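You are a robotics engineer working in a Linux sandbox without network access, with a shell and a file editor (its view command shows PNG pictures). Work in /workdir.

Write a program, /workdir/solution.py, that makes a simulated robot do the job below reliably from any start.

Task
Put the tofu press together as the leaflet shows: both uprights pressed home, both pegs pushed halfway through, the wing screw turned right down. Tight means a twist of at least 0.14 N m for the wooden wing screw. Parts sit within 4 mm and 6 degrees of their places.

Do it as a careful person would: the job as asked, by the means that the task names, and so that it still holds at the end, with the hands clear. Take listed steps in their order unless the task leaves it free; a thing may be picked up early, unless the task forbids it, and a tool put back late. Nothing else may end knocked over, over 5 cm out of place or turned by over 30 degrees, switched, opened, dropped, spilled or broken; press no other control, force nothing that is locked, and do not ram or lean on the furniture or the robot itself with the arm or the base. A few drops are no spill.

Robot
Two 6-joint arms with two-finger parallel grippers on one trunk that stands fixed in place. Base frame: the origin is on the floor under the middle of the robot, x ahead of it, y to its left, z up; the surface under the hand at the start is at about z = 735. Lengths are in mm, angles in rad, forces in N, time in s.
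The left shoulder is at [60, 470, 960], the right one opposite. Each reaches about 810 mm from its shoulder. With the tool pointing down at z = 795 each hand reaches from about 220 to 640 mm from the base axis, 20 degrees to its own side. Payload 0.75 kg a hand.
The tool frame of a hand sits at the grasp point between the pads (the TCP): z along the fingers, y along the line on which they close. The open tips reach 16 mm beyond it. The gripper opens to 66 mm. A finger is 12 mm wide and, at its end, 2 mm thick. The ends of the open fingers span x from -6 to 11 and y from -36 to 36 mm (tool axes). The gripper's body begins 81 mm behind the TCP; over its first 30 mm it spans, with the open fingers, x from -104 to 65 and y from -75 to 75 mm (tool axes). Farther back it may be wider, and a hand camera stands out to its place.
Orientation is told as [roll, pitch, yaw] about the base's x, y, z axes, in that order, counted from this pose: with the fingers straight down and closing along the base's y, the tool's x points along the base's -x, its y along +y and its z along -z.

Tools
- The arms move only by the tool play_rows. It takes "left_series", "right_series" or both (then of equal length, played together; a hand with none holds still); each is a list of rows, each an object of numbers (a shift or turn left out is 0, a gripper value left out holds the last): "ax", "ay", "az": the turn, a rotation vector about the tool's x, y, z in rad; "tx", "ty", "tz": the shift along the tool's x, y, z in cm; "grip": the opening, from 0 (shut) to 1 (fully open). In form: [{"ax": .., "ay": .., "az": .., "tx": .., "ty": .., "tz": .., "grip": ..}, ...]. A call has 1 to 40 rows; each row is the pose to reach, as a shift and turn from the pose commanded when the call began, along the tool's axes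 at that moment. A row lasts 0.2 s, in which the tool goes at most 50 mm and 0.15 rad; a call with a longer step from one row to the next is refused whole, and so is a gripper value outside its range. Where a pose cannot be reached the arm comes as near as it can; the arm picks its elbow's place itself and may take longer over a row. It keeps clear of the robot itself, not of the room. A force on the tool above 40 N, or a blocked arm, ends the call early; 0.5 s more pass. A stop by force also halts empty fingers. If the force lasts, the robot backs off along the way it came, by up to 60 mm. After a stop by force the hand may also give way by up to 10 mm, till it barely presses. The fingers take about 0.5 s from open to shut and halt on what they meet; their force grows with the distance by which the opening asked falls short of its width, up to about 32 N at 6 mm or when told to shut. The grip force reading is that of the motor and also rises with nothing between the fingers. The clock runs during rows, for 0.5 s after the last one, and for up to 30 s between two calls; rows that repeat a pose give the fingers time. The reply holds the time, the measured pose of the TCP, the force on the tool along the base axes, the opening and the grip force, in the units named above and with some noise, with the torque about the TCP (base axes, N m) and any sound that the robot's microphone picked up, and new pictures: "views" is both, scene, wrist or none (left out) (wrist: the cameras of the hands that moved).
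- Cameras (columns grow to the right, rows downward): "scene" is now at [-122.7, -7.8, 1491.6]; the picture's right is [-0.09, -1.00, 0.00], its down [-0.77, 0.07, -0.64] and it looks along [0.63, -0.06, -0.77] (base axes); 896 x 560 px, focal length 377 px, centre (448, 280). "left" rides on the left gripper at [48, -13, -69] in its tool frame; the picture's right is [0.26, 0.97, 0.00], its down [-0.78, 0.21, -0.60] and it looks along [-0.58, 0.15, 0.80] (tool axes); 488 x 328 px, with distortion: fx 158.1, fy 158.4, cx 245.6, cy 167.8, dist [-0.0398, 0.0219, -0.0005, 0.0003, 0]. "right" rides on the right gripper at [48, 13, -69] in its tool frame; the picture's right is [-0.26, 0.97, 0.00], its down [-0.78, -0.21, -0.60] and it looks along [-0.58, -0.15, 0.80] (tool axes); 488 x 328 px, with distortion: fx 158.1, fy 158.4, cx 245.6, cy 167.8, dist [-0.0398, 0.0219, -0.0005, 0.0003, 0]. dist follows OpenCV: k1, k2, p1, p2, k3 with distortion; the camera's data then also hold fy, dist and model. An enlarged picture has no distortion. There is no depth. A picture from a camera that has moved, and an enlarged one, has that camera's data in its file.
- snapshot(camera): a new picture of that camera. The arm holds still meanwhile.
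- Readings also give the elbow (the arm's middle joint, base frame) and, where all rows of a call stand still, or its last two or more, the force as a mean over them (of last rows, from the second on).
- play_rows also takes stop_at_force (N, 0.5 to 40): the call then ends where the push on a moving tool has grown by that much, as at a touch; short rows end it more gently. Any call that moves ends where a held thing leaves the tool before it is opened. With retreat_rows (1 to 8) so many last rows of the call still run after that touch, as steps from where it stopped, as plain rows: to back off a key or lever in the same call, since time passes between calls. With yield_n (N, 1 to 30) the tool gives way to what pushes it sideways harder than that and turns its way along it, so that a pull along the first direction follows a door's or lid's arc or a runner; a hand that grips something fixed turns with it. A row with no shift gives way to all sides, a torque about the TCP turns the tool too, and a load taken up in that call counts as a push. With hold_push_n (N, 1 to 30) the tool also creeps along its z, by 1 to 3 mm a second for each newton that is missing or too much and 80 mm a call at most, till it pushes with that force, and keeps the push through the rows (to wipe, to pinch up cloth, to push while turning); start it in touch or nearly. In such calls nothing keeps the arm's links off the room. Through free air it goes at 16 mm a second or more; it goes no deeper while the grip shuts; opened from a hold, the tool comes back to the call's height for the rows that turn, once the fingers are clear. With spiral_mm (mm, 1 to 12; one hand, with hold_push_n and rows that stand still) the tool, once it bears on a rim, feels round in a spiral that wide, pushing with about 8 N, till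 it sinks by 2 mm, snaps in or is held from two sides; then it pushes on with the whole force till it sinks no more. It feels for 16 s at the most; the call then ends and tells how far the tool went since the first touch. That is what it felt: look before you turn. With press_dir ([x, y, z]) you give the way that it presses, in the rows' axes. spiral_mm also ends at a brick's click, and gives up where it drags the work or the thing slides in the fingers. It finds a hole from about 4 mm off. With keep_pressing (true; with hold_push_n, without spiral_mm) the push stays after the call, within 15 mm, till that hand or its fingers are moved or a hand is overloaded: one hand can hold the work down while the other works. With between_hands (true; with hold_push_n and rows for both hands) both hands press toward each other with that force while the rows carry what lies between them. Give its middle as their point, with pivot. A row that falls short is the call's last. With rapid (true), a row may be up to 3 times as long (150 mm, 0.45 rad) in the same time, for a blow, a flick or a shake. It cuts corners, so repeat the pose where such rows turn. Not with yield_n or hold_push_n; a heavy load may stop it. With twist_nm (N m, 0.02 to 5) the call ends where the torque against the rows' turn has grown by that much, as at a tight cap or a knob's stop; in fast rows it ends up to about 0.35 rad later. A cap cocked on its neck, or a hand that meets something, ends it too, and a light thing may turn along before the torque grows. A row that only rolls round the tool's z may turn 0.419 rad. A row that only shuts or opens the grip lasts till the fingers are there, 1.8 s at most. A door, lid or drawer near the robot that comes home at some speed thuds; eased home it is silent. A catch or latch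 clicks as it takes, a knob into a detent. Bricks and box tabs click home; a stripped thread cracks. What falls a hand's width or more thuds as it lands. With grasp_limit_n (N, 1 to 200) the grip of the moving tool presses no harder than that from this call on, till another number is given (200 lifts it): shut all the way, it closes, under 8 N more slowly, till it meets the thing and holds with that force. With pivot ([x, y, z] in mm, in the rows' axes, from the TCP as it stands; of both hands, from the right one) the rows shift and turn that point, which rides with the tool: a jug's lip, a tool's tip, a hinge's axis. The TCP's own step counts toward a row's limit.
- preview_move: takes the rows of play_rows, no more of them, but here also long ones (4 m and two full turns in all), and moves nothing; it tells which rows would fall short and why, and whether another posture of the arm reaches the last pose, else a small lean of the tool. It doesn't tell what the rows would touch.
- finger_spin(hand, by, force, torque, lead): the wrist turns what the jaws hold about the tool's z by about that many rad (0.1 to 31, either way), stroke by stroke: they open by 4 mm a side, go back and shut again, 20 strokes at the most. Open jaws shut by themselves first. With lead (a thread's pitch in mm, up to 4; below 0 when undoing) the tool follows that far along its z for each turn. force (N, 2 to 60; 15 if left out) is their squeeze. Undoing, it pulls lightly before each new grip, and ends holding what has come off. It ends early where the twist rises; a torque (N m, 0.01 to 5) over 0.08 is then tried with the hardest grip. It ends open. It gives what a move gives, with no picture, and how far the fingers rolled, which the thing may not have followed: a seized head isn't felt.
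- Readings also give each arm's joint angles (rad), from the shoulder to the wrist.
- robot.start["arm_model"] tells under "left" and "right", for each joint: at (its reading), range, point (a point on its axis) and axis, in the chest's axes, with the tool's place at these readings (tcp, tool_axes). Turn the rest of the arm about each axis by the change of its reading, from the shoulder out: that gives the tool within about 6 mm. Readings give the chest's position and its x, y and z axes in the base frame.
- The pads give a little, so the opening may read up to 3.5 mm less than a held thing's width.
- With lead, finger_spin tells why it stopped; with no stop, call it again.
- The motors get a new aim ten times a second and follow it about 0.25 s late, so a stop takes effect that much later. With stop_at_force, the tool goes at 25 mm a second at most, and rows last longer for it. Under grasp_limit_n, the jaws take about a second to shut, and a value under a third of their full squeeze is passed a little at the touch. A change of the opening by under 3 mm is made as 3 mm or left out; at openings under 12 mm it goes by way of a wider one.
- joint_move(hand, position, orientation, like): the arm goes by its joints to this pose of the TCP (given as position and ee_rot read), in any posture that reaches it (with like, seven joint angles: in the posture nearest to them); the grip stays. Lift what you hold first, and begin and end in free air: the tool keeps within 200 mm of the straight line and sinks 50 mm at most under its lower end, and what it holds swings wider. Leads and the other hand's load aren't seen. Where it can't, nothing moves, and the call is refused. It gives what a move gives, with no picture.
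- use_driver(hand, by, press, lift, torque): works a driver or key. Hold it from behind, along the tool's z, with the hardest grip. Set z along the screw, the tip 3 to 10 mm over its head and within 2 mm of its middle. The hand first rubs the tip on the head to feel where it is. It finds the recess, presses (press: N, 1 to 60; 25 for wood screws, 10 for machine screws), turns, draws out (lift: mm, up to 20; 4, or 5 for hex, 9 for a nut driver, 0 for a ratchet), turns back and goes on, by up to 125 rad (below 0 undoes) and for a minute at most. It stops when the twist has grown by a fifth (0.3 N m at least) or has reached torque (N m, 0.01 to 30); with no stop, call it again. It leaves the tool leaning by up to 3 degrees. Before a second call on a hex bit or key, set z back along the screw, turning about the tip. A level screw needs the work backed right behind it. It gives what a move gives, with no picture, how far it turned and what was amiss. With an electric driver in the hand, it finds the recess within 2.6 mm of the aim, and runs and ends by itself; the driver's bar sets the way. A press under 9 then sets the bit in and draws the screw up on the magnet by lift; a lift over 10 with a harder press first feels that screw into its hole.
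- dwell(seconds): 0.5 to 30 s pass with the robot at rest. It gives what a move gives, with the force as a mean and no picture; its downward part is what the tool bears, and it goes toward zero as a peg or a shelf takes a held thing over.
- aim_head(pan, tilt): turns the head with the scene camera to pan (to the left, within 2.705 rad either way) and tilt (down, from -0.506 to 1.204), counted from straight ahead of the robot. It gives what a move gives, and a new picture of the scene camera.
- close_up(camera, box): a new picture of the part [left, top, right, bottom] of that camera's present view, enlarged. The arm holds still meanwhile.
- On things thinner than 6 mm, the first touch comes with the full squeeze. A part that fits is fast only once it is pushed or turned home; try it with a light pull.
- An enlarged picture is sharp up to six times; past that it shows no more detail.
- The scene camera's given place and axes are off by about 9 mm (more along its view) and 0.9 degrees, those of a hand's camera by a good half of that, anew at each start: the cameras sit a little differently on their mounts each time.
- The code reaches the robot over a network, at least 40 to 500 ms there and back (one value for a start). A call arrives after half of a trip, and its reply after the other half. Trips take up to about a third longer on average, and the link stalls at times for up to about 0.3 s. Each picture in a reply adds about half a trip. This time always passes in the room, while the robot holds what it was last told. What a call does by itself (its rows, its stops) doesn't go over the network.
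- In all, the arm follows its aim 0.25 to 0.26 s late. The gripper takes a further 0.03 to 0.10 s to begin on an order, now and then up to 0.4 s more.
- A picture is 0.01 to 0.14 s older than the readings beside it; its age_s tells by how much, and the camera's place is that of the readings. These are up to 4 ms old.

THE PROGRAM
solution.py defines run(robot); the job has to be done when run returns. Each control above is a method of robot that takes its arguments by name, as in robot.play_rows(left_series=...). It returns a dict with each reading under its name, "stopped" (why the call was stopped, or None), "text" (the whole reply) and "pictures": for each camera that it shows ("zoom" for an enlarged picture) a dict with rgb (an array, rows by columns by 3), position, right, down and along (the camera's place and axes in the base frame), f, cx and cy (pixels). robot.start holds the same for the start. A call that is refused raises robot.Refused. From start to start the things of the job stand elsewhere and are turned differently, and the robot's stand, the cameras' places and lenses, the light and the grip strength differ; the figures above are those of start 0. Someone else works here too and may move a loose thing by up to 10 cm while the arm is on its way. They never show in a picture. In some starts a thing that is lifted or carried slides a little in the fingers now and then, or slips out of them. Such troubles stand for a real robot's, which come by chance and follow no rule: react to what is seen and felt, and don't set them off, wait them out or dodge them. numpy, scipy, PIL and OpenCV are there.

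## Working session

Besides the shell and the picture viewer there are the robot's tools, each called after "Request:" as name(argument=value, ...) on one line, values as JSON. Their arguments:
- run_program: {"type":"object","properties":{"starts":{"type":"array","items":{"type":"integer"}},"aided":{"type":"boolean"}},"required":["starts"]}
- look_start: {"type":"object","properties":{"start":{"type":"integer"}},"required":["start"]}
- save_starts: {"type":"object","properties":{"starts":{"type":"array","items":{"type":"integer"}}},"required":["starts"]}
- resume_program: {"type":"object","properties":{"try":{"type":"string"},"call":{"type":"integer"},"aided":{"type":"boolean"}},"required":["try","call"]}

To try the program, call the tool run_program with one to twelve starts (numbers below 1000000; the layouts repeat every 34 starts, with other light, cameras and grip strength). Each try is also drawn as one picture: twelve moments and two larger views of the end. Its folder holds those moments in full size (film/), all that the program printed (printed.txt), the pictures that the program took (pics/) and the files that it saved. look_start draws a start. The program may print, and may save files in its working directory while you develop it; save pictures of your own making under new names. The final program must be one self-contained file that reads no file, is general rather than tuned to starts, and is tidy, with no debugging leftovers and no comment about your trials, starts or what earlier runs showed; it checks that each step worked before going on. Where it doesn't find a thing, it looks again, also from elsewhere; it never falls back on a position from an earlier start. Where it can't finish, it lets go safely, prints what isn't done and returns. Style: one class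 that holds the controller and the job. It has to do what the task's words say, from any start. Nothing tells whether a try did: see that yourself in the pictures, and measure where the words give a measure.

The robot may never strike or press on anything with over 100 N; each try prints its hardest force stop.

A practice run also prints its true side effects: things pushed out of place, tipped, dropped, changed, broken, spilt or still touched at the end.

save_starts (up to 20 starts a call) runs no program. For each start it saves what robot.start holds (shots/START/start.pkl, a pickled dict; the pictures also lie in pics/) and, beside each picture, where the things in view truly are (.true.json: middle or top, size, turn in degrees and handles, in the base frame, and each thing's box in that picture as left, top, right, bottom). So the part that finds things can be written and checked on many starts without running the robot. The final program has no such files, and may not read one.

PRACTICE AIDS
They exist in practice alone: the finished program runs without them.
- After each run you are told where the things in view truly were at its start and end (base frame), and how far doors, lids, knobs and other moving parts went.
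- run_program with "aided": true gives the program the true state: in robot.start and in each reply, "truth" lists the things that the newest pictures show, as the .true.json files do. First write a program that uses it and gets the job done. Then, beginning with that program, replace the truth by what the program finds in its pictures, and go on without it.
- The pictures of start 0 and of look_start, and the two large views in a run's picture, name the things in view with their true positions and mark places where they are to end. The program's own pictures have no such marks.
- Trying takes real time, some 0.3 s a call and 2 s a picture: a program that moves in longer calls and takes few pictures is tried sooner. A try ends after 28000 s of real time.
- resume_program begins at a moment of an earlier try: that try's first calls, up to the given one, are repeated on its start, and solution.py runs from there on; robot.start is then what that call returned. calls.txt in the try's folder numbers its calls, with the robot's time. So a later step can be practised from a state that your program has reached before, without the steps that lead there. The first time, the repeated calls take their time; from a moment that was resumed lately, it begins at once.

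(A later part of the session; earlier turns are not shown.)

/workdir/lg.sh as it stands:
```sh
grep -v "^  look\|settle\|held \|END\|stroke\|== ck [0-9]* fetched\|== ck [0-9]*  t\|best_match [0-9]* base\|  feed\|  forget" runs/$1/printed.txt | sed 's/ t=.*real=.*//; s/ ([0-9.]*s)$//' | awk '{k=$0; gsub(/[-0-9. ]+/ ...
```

```bash
cd /workdir; bash lg.sh 031_start138 | sed -n 9,170p | grep -v "^  plan.*inf\|^== ck" | awk '!s[$0]++'
```

```text
## far long side
  plan long side left cost 3.4 direct True w10.0 pad [ 0. 48. 21.] tilt 50
  plan long side left cost 3.6 direct True w10.0 pad [ 0. 48. 21.] tilt 50
  grasp 44 left w10.0 gap 9.2 F21.4 tilt 50
  INJECT drop 48 [520.7 252.3 832.3]
far long side: the long side has slipped
  find 56 long side [543.  265.5 783.1] [ 0.9 -0.   0.5] 0.80
far long side: no long side is in sight that could be taken
  find 59 long side [545.9 266.5 780. ] [ 0.9 -0.   0.5] 0.80
  find 59 long side NONE
  find 64 long side NONE
  plan long side left cost 7.0 direct True w14.6 pad [-4.  77.7 27. ] tilt 12
  grasp 82 left w14.6 gap 13.7 F21.3 tilt 12
 DONE far long side: out -0.9 lag -0.7 aside 1.8 askew 0.3
## near long side
near long side: no long side is in sight that could be taken
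  find 109 long side [576.8 258.8 778.8] [-0.  0.  1.] 0.72
  plan long side left cost 2.1 direct True w10.0 pad [ 0.  0. 21.] tilt 40
  grasp 121 left w10.0 gap 9.2 F21.4 tilt 40
  INJECT lay
  LAY ASIDE 124
near long side: laid
  find 141 long side [316.2  92.5 779.4] [-0.  0. -1.] 0.41
  plan long side left cost 8.0 direct False w10.0 pad [  0.   0. -21.] tilt 40
near long side: the long side is not where it was
  find 161 long side [330.3  77.9 762.9] [ 0.4 -0.9  0.1] 0.46
  plan long side right cost 7.2 direct True w14.6 pad [ -4.  -77.7  27. ] tilt 10
  grasp 176 right w14.6 gap 13.7 F20.9 tilt 11
 DONE near long side: out -0.1 lag -0.0 aside 1.4 askew 0.4
## left short side
  plan short side left cost 1.9 direct True w10.0 pad [  0.   0. -18.] tilt 40
  grasp 213 left w10.0 gap 9.1 F21.3 tilt 40
  INJECT drop 217 [463.4 260.  826.8]
left short side: the short side has slipped
  find 225 short side [461.8 261.1 775.8] [ 0. -0. -1.] 0.87
  plan short side left cost 1.8 direct True w10.0 pad [  0.   0. -18.] tilt 40
  grasp 236 left w10.0 gap 9.1 F21.2 tilt 40
 DONE left short side: out -1.1 lag -0.6 aside 0.5 askew 0.7
## right short side
  plan short side left cost 8.8 direct False w10.0 pad [  0. -16. -18.] tilt 50
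  grasp 286 left w10.0 gap 9.1 F21.1 tilt 50
  INJECT drop 290 [408.9 246.8 825.5]
right short side: the short side has slipped
  find 298 short side [378.5 250.5 768.4] [ 1. -0. -0.] 0.81
  plan short side left cost 10.6 direct False w14.3 pad [-4.  62.8 22. ] tilt 13
  grasp 309 left w14.3 gap 13.5 F21.3 tilt 12
  meet cost 8.1 w10.0 pad [  0.   0. -18.] at [316.8  68.7 859.4]
  grasp 328 right w10.0 gap 9.1 F20.9 tilt 40
 DONE right short side: out -1.3 lag -1.0 aside 0.3 askew 0.9
## plate
  plan plate right cost 2.5 direct True w21.6 pad [0. 0. 9.] tilt 30
  grasp 379 right w21.6 gap 20.9 F21.2 tilt 30
 DONE plate: out -1.1 lag -0.7 aside 0.3 askew 0.4
## block
  plan block right cost 2.0 direct True w44.0 pad [0. 0. 0.] tilt 30
  grasp 423 right w44.0 gap 42.5 F21.1 tilt 30
  INJECT drop 427 [ 373.1 -474.9  829.6]
block: the block has slipped
  find 435 block [ 373.7 -475.   774.3] [ 0. -0.  1.] 0.86
  grasp 444 right w44.0 gap 42.6 F21.2 tilt 30
 TAMP block: out -4.0 lag -2.8 aside 3.8 askew 3.0
 TAMP block: out -3.6 lag -1.4 aside 2.3 askew 5.4
 TAMP block: out -1.8 lag 0.9 aside 2.3 askew 6.4
block: the block does not sit in its place
  plan block right cost 2.6 direct True w44.0 pad [ 0.  0. 15.] tilt 35
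  grasp 535 right w44.0 gap 42.6 F21.5 tilt 38
 DONE block: out -0.2 lag 0.2 aside 0.4 askew 1.0
## left upright
  plan upright left cost 2.5 direct True w24.0 pad [ 0.  0. 38.] tilt 20
  plan upright left cost 2.5 direct True w24.0 pad [ 0.  0. 38.] tilt 30
  grasp 576 left w24.0 gap 23.1 F21.3 tilt 20
  INJECT drop 580 [310.1 258.5 817.2]
left upright: the upright has slipped
  find 588 upright [294.3 284.5 765.8] [0.9 0.4 0.1] 0.92
  plan upright left cost 2.6 direct True w26.0 pad [ 0.  0. 10.] tilt 24
  grasp 599 left w24.0 gap 23.1 F20.6 tilt 30
   SOUND 623 heard: snap
 DONE left upright: out -1.1 lag -1.0 aside 1.3 askew 0.4
## right upright
  plan upright left cost 8.4 direct False w26.0 pad [  0.   0. -38.] tilt 14
  grasp 636 left w26.0 gap 25.2 F21.1 tilt 14
  INJECT drop 640 [301.4 272.2 820. ]
right upright: the upright has slipped
  find 648 upright [296.  288.4 762.8] [0.9 0.4 0.1] 0.91
  plan upright left cost 8.7 direct False w24.0 pad [ 0.  0. 60.] tilt 4
  grasp 657 left w24.0 gap 23.5 F20.8 tilt 4
  meet cost 7.8 w32.0 pad [ 0.  0. -6.] at [318.6  24.  867.1]
  grasp 674 right w32.0 gap 31.2 F21.3 tilt 63
   SOUND 702 heard: snap
 DONE right upright: out -0.3 lag -0.3 aside 0.3 askew 0.3
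## beam
  plan beam right cost 2.4 direct True w44.0 pad [0. 0. 2.] tilt 30
  grasp 717 right w44.0 gap 43.6 F21.4 tilt 30
  INJECT drop 721 [ 562.4 -339.6  806. ]
beam: the beam has slipped
  find 729 beam [ 561.8 -339.6  759.2] [-0. -0.  1.] 0.94
  grasp 740 right w44.0 gap 43.6 F20.7 tilt 30
 DONE beam: out -0.8 lag -0.6 aside 0.6 askew 0.3
## left peg
  plan peg right cost 8.6 direct False w8.0 pad [0. 0. 9.] tilt 0
  plan peg right cost 8.7 direct False w8.0 pad [0. 0. 9.] tilt 0
  grasp 782 right w8.0 gap 7.5 F21.5 tilt 0
  meet cost 8.6 w8.0 pad [  0.   0. -30.] at [343.9 -72.4 856.6]
  grasp 800 left w8.0 gap 7.5 F20.7 tilt 60
  INJECT drop 804 [343.7 -73.2 857.5]
left peg: the peg has slipped
  find 812 peg [367.1 -26.6 751.3] [0.4 0.9 0. ] 0.85
  grasp 821 right w8.0 gap 7.5 F20.5 tilt 0
  meet cost 8.5 w8.0 pad [  0.   0. -30.] at [343.9 -72.4 856.6]
  grasp 838 left w8.0 gap 7.5 F20.5 tilt 61
 DONE left peg: out -1.7 lag -1.7 aside 0.7 askew 0.1
## right peg
right peg: no peg is in sight that could be taken
  find 895 peg [367.5 -26.6 751.1] [0.4 0.9 0. ] 0.83
  find 898 peg [367.2 -26.6 751.7] [-0.4 -0.9 -0. ] 0.82
  find 901 peg [367.1 -26.6 751.7] [0.4 0.9 0. ] 0.82
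  find 904 peg [367.  -26.6 751.7] [0.4 0.9 0. ] 0.82
  find 921 peg [367.6 -26.5 751.1] [-0.4 -0.9 -0. ] 0.84
GIVE UP right peg
## wing screw
  plan wing screw right cost 6.2 direct True w54.0 pad [ 0.  0. 27.] tilt 4
  grasp 931 right w54.0 gap 53.0 F20.7 tilt 4
  INJECT drop 935 [ 351.  -369.9  806. ]
wing screw: the wing screw has slipped
```

```bash
cd /workdir; bash lg.sh 031_start141 | sed -n 9,150p | grep -v "^  plan.*inf" | awk '!s[$0]++'
```

```text
## far long side
  plan long side left cost 3.3 direct True w10.0 pad [ 0. 48. 21.] tilt 50
  plan long side left cost 3.5 direct True w10.0 pad [ 0. 48. 21.] tilt 50
  grasp 44 left w10.0 gap 9.0 F33.0 tilt 50
  INJECT drop 48 [521.3 280.6 820.9]
far long side: the long side has slipped
== ck 51 trouble
  find 56 long side [552.9 294.6 771.9] [0.9 0.  0.5] 0.87
  grasp 68 left w10.0 gap 9.3 F33.0 tilt 50
 DONE far long side: out -0.3 lag 0.1 aside 0.7 askew 0.4
## near long side
  plan long side left cost 6.7 direct True w14.6 pad [-4.  77.7 27. ] tilt 11
near long side: the long side is not where it was
== ck 97 trouble
  find 102 long side [549.7 288.7 768.7] [ 1. -0. -0.] 0.87
  plan long side left cost 7.6 direct True w14.6 pad [-4.  77.7 27. ] tilt 10
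  grasp 113 left w14.6 gap 13.3 F32.8 tilt 10
  INJECT drop 117 [547.4 287.5 827. ]
near long side: the long side has slipped
== ck 120 trouble
  find 125 long side [548.2 287.9 768.5] [ 1. -0. -0.] 0.86
  grasp 137 left w14.6 gap 13.3 F33.0 tilt 11
 DONE near long side: out 0.7 lag 0.8 aside 1.7 askew 0.9
## left short side
  plan short side left cost 1.8 direct True w10.0 pad [  0.   0. -18.] tilt 40
  plan short side left cost 1.9 direct True w10.0 pad [  0.   0. -18.] tilt 40
  grasp 171 left w10.0 gap 9.0 F33.1 tilt 40
  INJECT drop 175 [460.3 282.1 831.9]
left short side: the short side has slipped
== ck 178 trouble
  find 183 short side [485.6 286.7 768.5] [-1.  0.  0.] 0.83
  plan short side left cost 12.2 direct False w14.3 pad [ -4.  -62.8  22. ] tilt 10
  grasp 193 left w10.0 gap 9.0 F33.0 tilt 40
left short side: the short side does not go in
== ck 352 trouble
  best_match 355 short side 0.78
  meet cost 9.9 w10.0 pad [  0.   0. -18.] at [321.3 -35.6 883.3]
left short side: the short side is not where it was
== ck 364 trouble
  best_match 369 short side 0.84
  best_match 427 short side 0.84
 TAMP left short side: out 11.1 lag 11.6 aside 0.8 askew 3.4
left short side: the short side does not sit in its place
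== ck 440 trouble
  find 456 short side NONE
  best_match 457 short side 0.79
== ck 460 trouble
  plan short side left cost 12.3 direct True w14.3 pad [-4.  62.8 22. ] tilt 20
  plan short side left cost 2.7 direct True w10.0 pad [  0.  16. -18.] tilt 37
  grasp 475 left w10.0 gap 9.0 F32.9 tilt 38
GIVE UP left short side
  LAY ASIDE 615
## right short side
  plan short side left cost 10.7 direct False w14.3 pad [ -4.  -62.8  22. ] tilt 10
  plan short side right cost 4.5 direct True w10.0 pad [  0. -58. -23.] tilt 50
  grasp 630 right w10.0 gap 9.0 F33.6 tilt 51
  best_match 665 short side 0.33
 TAMP right short side: out 7.2 lag 10.9 aside 2.0 askew 12.9
right short side: the top of the short side is out of reach
== ck 667 trouble
  best_match 673 short side 0.94
right short side: the short side does not sit in its place
== ck 674 trouble
  plan short side left cost 13.2 direct False w14.3 pad [ -4.  -62.8  22. ] tilt 10
  plan short side right cost 1.8 direct True w10.0 pad [  0.   0. -18.] tilt 10
  grasp 689 right w10.0 gap 9.0 F32.7 tilt 10
  best_match 726 short side 0.89
 TAMP right short side: out 10.1 lag 10.6 aside 2.7 askew 2.2
== ck 728 trouble
  best_match 733 short side 0.95
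== ck 734 trouble
  find 744 plate NONE
  find 753 plate [320.3 -85.8 766. ] [ 0. -0.  1.] 0.60
  plan short side left cost 11.2 direct False w14.3 pad [ -4.  -62.8  22. ] tilt 10
  grasp 766 right w10.0 gap 9.0 F32.5 tilt 10
  best_match 806 short side 0.87
 TAMP right short side: out 10.2 lag 11.1 aside 4.4 askew 2.0
== ck 808 trouble
  best_match 813 short side 0.94
GIVE UP right short side
## plate
  plan plate right cost 2.0 direct True w21.6 pad [0. 0. 9.] tilt 20
  grasp 824 right w21.6 gap 20.8 F33.0 tilt 21
  INJECT drop 828 [321.5 -86.2 802.4]
plate: the plate has slipped
== ck 831 trouble
  find 837 short side NONE
  find 838 plate [320.4 -86.4 766.7] [-0.  0.  1.] 0.63
  grasp 847 right w21.6 gap 20.8 F32.5 tilt 21
  best_match 881 plate 0.92
 TAMP plate: out 10.9 lag 11.9 aside 3.1 askew 1.2
plate: the plate does not sit in its place
== ck 895 trouble
  find 900 short side [376.1 -27.5 756.1] [ 1.   0.1 -0.1] 0.41
  plan plate right cost 2.2 direct True w21.6 pad [0. 0. 9.] tilt 40
  grasp 909 right w21.6 gap 20.8 F33.1 tilt 40
  best_match 942 plate 0.87
 TAMP plate: out 10.3 lag 10.3 aside 4.4 askew 0.7
== ck 955 trouble
  grasp 968 right w21.6 gap 20.8 F33.2 tilt 40
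  best_match 1000 plate 0.88
== ck 1002 trouble
  find 1007 short side [373.2 -57.1 762.2] [-1.   0.1  0.1] 0.38
  grasp 1037 right w21.6 gap 20.8 F33.4 tilt 40
  best_match 1066 plate 0.84
 TAMP plate: out 11.0 lag 11.9 aside 3.6 askew 1.2
 TAMP plate: out 10.3 lag 11.9 aside 4.3 askew 1.7
== ck 1091 trouble
  find 1096 short side [373.6 -57.  762.3] [-1.   0.   0.1] 0.39
  grasp 1108 right w21.6 gap 20.8 F32.8 tilt 40
  best_match 1139 plate 0.87
 TAMP plate: out 10.8 lag 11.5 aside 4.2 askew 1.2
GIVE UP plate
## left upright
  plan upright left cost 2.9 direct True w24.0 pad [ 0.  0. 38.] tilt 0
  grasp 1165 left w24.0 gap 22.9 F33.3 tilt 1
   SOUND 1193 heard: snap
 DONE left upright: out 0.1 lag 0.2 aside 0.1 askew 0.5
## right upright
right upright: no upright is in sight that could be taken
== ck 1197 trouble
```

```bash
cd /workdir; ls; wc -l src/*; cat build.py; cat ed.py
```

```text
an1.py
an2.py
an3.py
an4.py
an5.py
big.py
build.py
cal_008_start1.pkl
cal_008_start18.pkl
dev.py
ed.py
fing.pkl
g1.py
g10.py
g2.py
g3.py
g4.py
g5.py
g6.py
g7.py
g8.py
g9.py
harness.py
k0.py
kin0.py
lg.sh
m.png
mont.py
offfind.py
offplan.py
pics
plot.py
prof.py
rp.py
runs
shots
solution.py
src
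start0
tab.py
tab.txt
tab2.py
v.py
w1.py
w10.py
w2.py
w3.py
w4.py
w5.py
w6.py
w7.py
w8.py
w9.py
x1.py
x2.py
x3.py
x4.py
x5.py
xdrop.py
xfull.py
      0 src/__pycache__
     75 src/a_math.py
     99 src/b_shape.py
    183 src/c_parts.py
    294 src/d_vision.py
     72 src/e_arm.py
    121 src/f_plan.py
     48 src/g_find.py
    260 src/h_arm.py
    355 src/i_see.py
    216 src/j_plan.py
    375 src/l_job.py
    201 src/m_run.py
   2299 total
import glob,sys
s=''.join(open(f).read() for f in sorted(glob.glob('/workdir/src/[a-j]_*.py'))+sorted(glob.glob('/workdir/src/[l-m]_*.py')))
if len(sys.argv)>1: s+='\n\n'+open('/workdir/harness.py').read()+'\n'+open(sys.argv[1]).read()
open('/workdir/solution.py','w').write(s)
def sub(f,a,b,n=1):
    f='/workdir/'+(f if '.' in f else __import__('glob').glob('/workdir/src/'+f+'_*.py')[0][9:])
    s=open(f).read();assert a in s,(f,a);open(f,'w').write(s.replace(a,b) if n==0 else s.replace(a,b,n))
def setdef(f,name,text):
    import re
    f='/workdir/'+(f if '.' in f else __import__('glob').glob('/workdir/src/'+f+'_*.py')[0][9:])
    s=open(f).read();m=re.search(r'^( *)def '+name+r'\(',s,re.M);ind=m.group(1)
    e=re.search(r'\n\n+(?= {0,%d}\S)'%len(ind),s[m.end():])
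    end=m.end()+e.start() if e else len(s.rstrip('\n'))
    open(f,'w').write(s[:m.start()]+text.strip('\n')+s[end:])wc: src/__pycache__: Is a directory
```

```bash
cd /workdir; cat src/a_* src/b_* src/c_*
```

```text
"""Puts the tofu press together with two arms, guided by the head and hand cameras.

Lengths are in mm and angles in rad. A pose is a 4 x 4 matrix in the base frame.
"""
from functools import lru_cache
from types import SimpleNamespace as Record

import cv2
import numpy as np
from scipy.spatial.transform import Rotation

X, Y, Z = np.eye(3)
DEG = np.pi / 180


def unit(v):
    v = np.asarray(v, float)
    return v / np.maximum(np.linalg.norm(v, axis=-1, keepdims=True), 1e-12)


def turn(vector):
    return Rotation.from_rotvec(vector).as_matrix()


def turn_of(matrix):
    return Rotation.from_matrix(matrix).as_rotvec()


def pose(place=(0, 0, 0), axes=None):
    out = np.eye(4)
    out[:3, 3] = place
    if axes is not None:
        out[:3, :3] = axes
    return out


def inverse(a):
    return pose(-a[:3, :3].T @ a[:3, 3], a[:3, :3].T)


def carry(a, points):
    return np.asarray(points, float) @ a[:3, :3].T + a[:3, 3]


def nudge(a, step):
    """The pose shifted by step[:3] and turned about its own origin by step[3:], in outer axes."""
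    return pose(a[:3, 3] + step[:3], turn(step[3:]) @ a[:3, :3])


def shifted(a, shift):
    return pose(a[:3, 3] + shift, a[:3, :3])


def gap(a, b):
    """The step that nudge takes from pose a to pose b."""
    return np.r_[b[:3, 3] - a[:3, 3], turn_of(b[:3, :3] @ a[:3, :3].T)]


def length(v):
    return float(np.linalg.norm(v))


def heading(a):
    """How far a pose's x axis is turned about the vertical."""
    return np.arctan2(a[1, 0], a[0, 0])


def spread(shift, angle):
    """The information matrix of a pose that is known to so many mm and degrees."""
    return np.diag(1 / np.r_[np.ones(3) * shift, np.ones(3) * angle * DEG] ** 2)


def cross_matrix(v):
    return np.array([[0, -v[2], v[1]], [v[2], 0, -v[0]], [-v[1], v[0], 0]])


# ---------------------------------------------------------------- shapes
# A shape is a list of edge samples, which are matched to pictures, and of solids, which hide
# things and must not be hit. An edge sample is: point on the axis of the rounding, tangent, the
# normals of the two faces, rounding radius, weight, and side (non-zero on a round flank).

def new_shape():
    return Record(edges=[], solids=[])


def add_edge(shape, a, b, first, second, radius=0.0, weight=1.0, step=4.0):
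    a, b, first, second = (np.asarray(v, float) for v in (a, b, first, second))
    span = length(b - a)
    trim = min(radius + 0.8, 0.35 * span)
    inset = radius * (first + second) / (1 + first @ second)
    for s in np.linspace(trim, span - trim, max(2, int(span / step) + 1)):
        shape.edges.append(np.r_[a + (b - a) * s / span - inset, unit(b - a), first, second,
                                 radius, weight, 0])


def add_solid(shape, low, high, axes=np.eye(3), round_=False):
    low, high = np.asarray(low, float), np.asarray(high, float)
    shape.solids.append((pose(axes @ (low + high) / 2, axes), (high - low) / 2, round_))


def add_prism(shape, outline, low, high, radius, axes=np.eye(3), ends=(1, 1), weight=1.0):
    """Edges of an anticlockwise outline in x and y, drawn out along z; ends weights the two faces."""
    outline = np.asarray(outline, float)
    count = len(outline)
    ways = unit(np.roll(outline, -1, 0) - outline)
    normals = np.c_[ways[:, 1], -ways[:, 0], np.zeros(count)] @ axes.T
    for i in range(count):
        here, there = outline[i], outline[(i + 1) % count]
        for level, sign, share in ((low, -1, ends[0]), (high, 1, ends[1])):
            if share:
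                add_edge(shape, axes @ np.r_[here, level], axes @ np.r_[there, level], normals[i],
                         sign * axes[:, 2], radius, weight * share)
        if ways[i - 1, 0] * ways[i, 1] - ways[i - 1, 1] * ways[i, 0] > 0.9:
            add_edge(shape, axes @ np.r_[here, low], axes @ np.r_[here, high], normals[i - 1],
                     normals[i], radius, weight)


def oblong(low, high):
    return [(low[0], low[1]), (high[0], low[1]), (high[0], high[1]), (low[0], high[1])]


def add_box(shape, low, high, radius, ends=(1, 1), solid=True, weight=1.0):
    add_prism(shape, oblong(low, high), low[2], high[2], radius, ends=ends, weight=weight)
    if solid:
        add_solid(shape, low, high)


def add_slot(shape, centre, half, up=1, weight=1.0):
    """The rim of an oblong hole in a level face."""
    corners = [np.r_[c, 0] + centre for c in oblong(-np.array(half), half)]
    for i, inward in enumerate((Y, -X, -Y, X)):
        add_edge(shape, corners[i], corners[(i + 1) % 4], up * Z, inward, 0, weight, 3.0)


def add_circle(shape, centre, normal, radius, rounding=0.0, hole=False, weight=1.0):
    normal = np.asarray(normal, float)
    across = unit(np.cross(normal, X if abs(normal[0]) < 0.9 else Y))
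    for angle in np.linspace(0, 2 * np.pi, max(10, int(radius * 1.8)), endpoint=False):
        out = turn(angle * normal) @ across
        point = np.asarray(centre) + (radius - rounding) * out - rounding * normal
        shape.edges.append(np.r_[point, np.cross(normal, out), normal, -out if hole else out,
                                 rounding, weight, 0])


def add_rod(shape, radius, low, high, rounding=0.0, ends=(1, 1), centre=(0, 0), weight=1.0):
    """A round piece along z."""
    trim = min(rounding + 0.8, 0.4 * (high - low))
    for level in np.linspace(low + trim, high - trim, max(2, int((high - low) / 3))):
        for side in (-1, 1):
            shape.edges.append(np.r_[centre, level, Z, X, Y, radius, weight, side])
    for level, sign, share in ((low, -1, ends[0]), (high, 1, ends[1])):
        if share:
            add_circle(shape, np.r_[centre, level], sign * Z, radius, rounding, weight=weight * share)
    add_solid(shape, np.r_[np.array(centre) - radius, low], np.r_[np.array(centre) + radius, high],
              round_=True)


def finished(shape):
    """Adds the corners of each solid and a net of points over the shape's skin."""
    shape.edges = np.array(shape.edges).reshape(-1, 15)
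    shape.hulls, skin = [], [np.zeros((0, 3))]
    for place, half, round_ in shape.solids:
        counts = np.clip(np.ceil(half / 7), 1, 12).astype(int) + 1
        net = np.stack(np.meshgrid(*(np.linspace(-1, 1, n) for n in counts)), -1).reshape(-1, 3)
        net = net[np.abs(net).max(1) == 1]
        hull = net[np.abs(net).min(1) == 1]
        if round_:
            ring = [(np.cos(a), np.sin(a)) for a in np.arange(12) * np.pi / 6]
            net = np.array([(*r, z) for z in np.linspace(-1, 1, counts[2]) for r in ring])
            hull = net[np.abs(net[:, 2]) == 1]
        shape.hulls.append(carry(place, hull * half))
        skin.append(carry(place, net * half))
    shape.skin = np.vstack(skin)
    return shape


# ---------------------------------------------------------------- the kit
# Kit axes: the origin is the middle of the base's top, x away from the robot, y along the base.

SURFACE, BOARD_TOP, TABLE_TOP = 735.0, -24.0, -36.0
GROOVE_X, NOTCH_Y, POST_Y = 50.3, 65.0, 108.0
SIDE_AXES = np.array([Y, Z, X]).T


def board_shape():
    """The board with its racks, sockets and rails."""
    s = new_shape()
    add_box(s, (-220, -450, TABLE_TOP), (120, 450, BOARD_TOP), 0.5, ends=(0, 0.25), solid=False)
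    add_solid(s, (-220, -450, TABLE_TOP), (120, 450, BOARD_TOP))
    for y in (375, 270):
        add_box(s, (-191.8, y - 19.8, BOARD_TOP), (-148.2, y + 19.8, -12), 0, ends=(0, 0.3), weight=0.5)
        add_slot(s, (-170, y, -12), (12.8, 9.8))
    for x in (-180, -130):
        add_box(s, (x - 4, -270, BOARD_TOP), (x + 4, -185, -9), 0, ends=(0, 1), weight=0.5)
    for x in (-85, -30, 30, 85):
        for near in (x - 13.5, x + 5.5):
            add_solid(s, (near, 275, BOARD_TOP), (near + 8, 325, -6))
    add_rod(s, 20, BOARD_TOP, 0, ends=(0, 1), centre=(-145, -375), weight=0.3)
    add_circle(s, (-145, -375, 0), Z, 9.8, hole=True, weight=0.5)
    return finished(s)


def table_shape():
    """The table, with room for the leaflet and for what else lies behind and beside the board."""
    s = new_shape()
    add_solid(s, (-600, -900, TABLE_TOP - 40), (600, 900, TABLE_TOP))
    add_solid(s, (165, -240, TABLE_TOP), (330, 240, 240))
    add_solid(s, (140, -700, TABLE_TOP), (500, 700, 10))
    add_solid(s, (-600, 560, TABLE_TOP), (500, 900, 10))
    return finished(s)


def base_shape():
    s = new_shape()
    add_box(s, (-85, -135, BOARD_TOP), (85, 135, 0), 3, ends=(0.2, 1))
    for k in (-1, 1):
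        add_slot(s, (GROOVE_X * k, 0, 0), (5.3, 85.6), weight=0.5)
        add_slot(s, (0, POST_Y * k, 0), (12.3, 9.3), weight=2)
    return finished(s)


def side_shape(half, height, notch, floor, holes, rows):
    """A mould side: thickness along x, length along y, its notches open toward +z."""
    s = new_shape()
    low, high = -height / 2, height / 2
    cuts = [notch + 5.4, notch - 5.4, -notch + 5.4, -notch - 5.4]
    outline = [(-half, low), (half, low), (half, high)]
    for a, b in (cuts[:2], cuts[2:]):
        outline += [(a, high), (a, floor), (b, floor), (b, high)]
    add_prism(s, outline + [(-half, high)], -5, 5, 0.0, SIDE_AXES)
    add_solid(s, (-5, -half, low), (5, half, floor))
    for a, b in ((cuts[0], half), (cuts[2], cuts[1]), (-half, cuts[3])):
        add_solid(s, (-5, a, low), (5, b, high))
    for y in holes:
        for z in rows:
            for k in (-1, 1):
                add_circle(s, (5 * k, y, z), k * X, 2, hole=True, weight=0.4)
    return finished(s)


def plate_shape():
    s = new_shape()
    add_box(s, (-43, -58, -19), (43, 58, -9.3), 0.9, ends=(0.5, 1))
    add_rod(s, 10.8, -9.3, 19, 1.0, ends=(0, 0.5), weight=0.6)
    return finished(s)


def block_shape():
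    s = new_shape()
    add_rod(s, 22, -28, 28, 2.5, ends=(0, 1))
    add_circle(s, (0, 0, -28), -Z, 22, 1.5)
    add_circle(s, (0, 0, 28), Z, 11.1, hole=True)
    add_circle(s, (0, 0, -28), -Z, 12.7, hole=True)
    return finished(s)


def upright_shape():
    s = new_shape()
    add_box(s, (-16, -13, -53), (16, 13, 23), 2.0)
    add_box(s, (-12, -9, -71), (12, 9, -53), 1.75, ends=(1, 0))
    add_box(s, (-12, -9, 23), (12, 9, 71), 2.0, ends=(0, 1))
    for k in (-1, 1):
        add_circle(s, (12 * k, 0, 52), k * X, 4.5, hole=True, weight=1.5)
    return finished(s)


def beam_shape():
    s = new_shape()
    add_box(s, (-22, -130, -12), (22, 130, 12), 2.25)
    for k in (-1, 1):
        add_circle(s, (0, 0, 12 * k), k * Z, 9.5, hole=True)
        for y in (-POST_Y, POST_Y):
            add_slot(s, (0, y, 12 * k), (12.6, 9.7), k)
    return finished(s)


def peg_shape():
    s = new_shape()
    add_rod(s, 4, -35, 35, ends=(0, 0))
    add_rod(s, 2.8, -40, 40, ends=(0, 0), weight=0)
    for k in (-1, 1):
        add_circle(s, (0, 0, 40 * k), k * Z, 2.8, weight=2)
    return finished(s)


def screw_shape():
    s = new_shape()
    add_box(s, (-7.5, -27, 16.75), (7.5, 27, 35.5), 3.75)
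    add_rod(s, 8, 9.25, 16.75, ends=(0, 0), weight=0.5)
    add_rod(s, 14, -0.75, 9.25, 1.0)
    add_rod(s, 9.1, -21, -0.75, ends=(0, 0), weight=0.3)
    add_rod(s, 7, -30, -21, ends=(0, 0))
    add_rod(s, 5, -35.5, -30, ends=(0, 0), weight=0)
    add_circle(s, (0, 0, -35.5), -Z, 5)
    return finished(s)


# ---------------------------------------------------------------- the robot's own shapes

FULL_OPENING, RELEASE = 66.0, 7.0
PAD = np.array([3.5, 0.0, 8.0])
HAND_CAMERA = np.array([48.0, 0.0, -69.0])


def finger_section(z, opening):
    """A finger's extent at z in tool axes: lowest and highest x, inner and outer y."""
    back = 16 - z
    return (-1.3 - 0.346 * back, 8.3 + 0.21 * back, opening / 2 + 0.06 + 0.092 * back,
            opening / 2 + min(2.7 + 0.406 * back, 28))


@lru_cache(maxsize=None)
def hand_shape(opening):
    """The gripper in tool axes. Its edges are the fingers' outline as the hand's camera sees it;
    its balls (middle and radius) enclose it, with more room the farther they are from the tips."""
    s, balls = new_shape(), []
    for k in (-1, 1):
        levels = (16, 11, 5, -2, -10, -22, -36, -56)
        for top, bottom in zip(levels, levels[1:]):
            low, high, _, outer = finger_section(0.3 * top + 0.7 * bottom, opening)
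            inner = finger_section(top, opening)[2]
            add_solid(s, (low, min(k * inner, k * outer), bottom), (high, max(k * inner, k * outer), top))
        middle = k * (opening / 2 + 18)
        add_solid(s, (-26, middle - 10, -77), (24, middle + 10, -56))
        for i, j, first, second in ((0, 2, -X, -k * Y), (1, 3, X, k * Y)):
            ends = [finger_section(z, opening) for z in (16, -22)]
            add_edge(s, *[(e[i], k * e[j], z) for e, z in zip(ends, (16, -22))], first, second, step=2)
        low, high, inner, _ = finger_section(16, opening)
        add_edge(s, (low, k * inner, 16), (high, k * inner, 16), -k * Y, Z, step=1.2)
        for z in (14.4, 12, 9, 5.5, 1.5, -3.5, -10, -17, -25, -35, -47, -64):
            low, high, inner, outer = finger_section(max(z, -56), opening)
            radius = (outer - inner) / 2
            balls += [(x, k * (inner + outer) / 2, z, radius * (1.1 if z > 0 else 1.25))
                      for x in np.linspace(low + 0.8 * radius, high - 0.8 * radius, 3 if z > -30 else 2)]
    add_solid(s, (-23, -76, -103), (23, 76, -77))
    add_solid(s, (-42, -26, -200), (24, 26, -103))
    add_solid(s, (-118, -24, -145), (-42, 24, -98))
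    add_solid(s, (20, -32, -104), (65, 32, -79))
    balls += [(x, y, -90, 21) for x in (-11, 11) for y in np.linspace(-64, 64, 6)]
    balls += [(-8, 0, z, 42) for z in (-130, -165, -200)] + [(x, 0, -121, 36) for x in (-60, -96)]
    balls += [(50, y, -91, 24) for y in (-16, 16)]
    s.balls = np.array(balls)
    return finished(s)


def link_shape(radius, span):
    s = new_shape()
    add_solid(s, (-radius, -radius, -radius), (radius, radius, span + 0.5 * radius), round_=True)
    return finished(s)


def trunk_shape(shoulders):
    s = new_shape()
    add_solid(s, (-400, -700, 780), (148, 700, 915))
    for x, y, z in shoulders:
        add_solid(s, (x - 100, y - 100, 780), (x + 100, y + 100, z - 25), round_=True)
    return finished(s)
```

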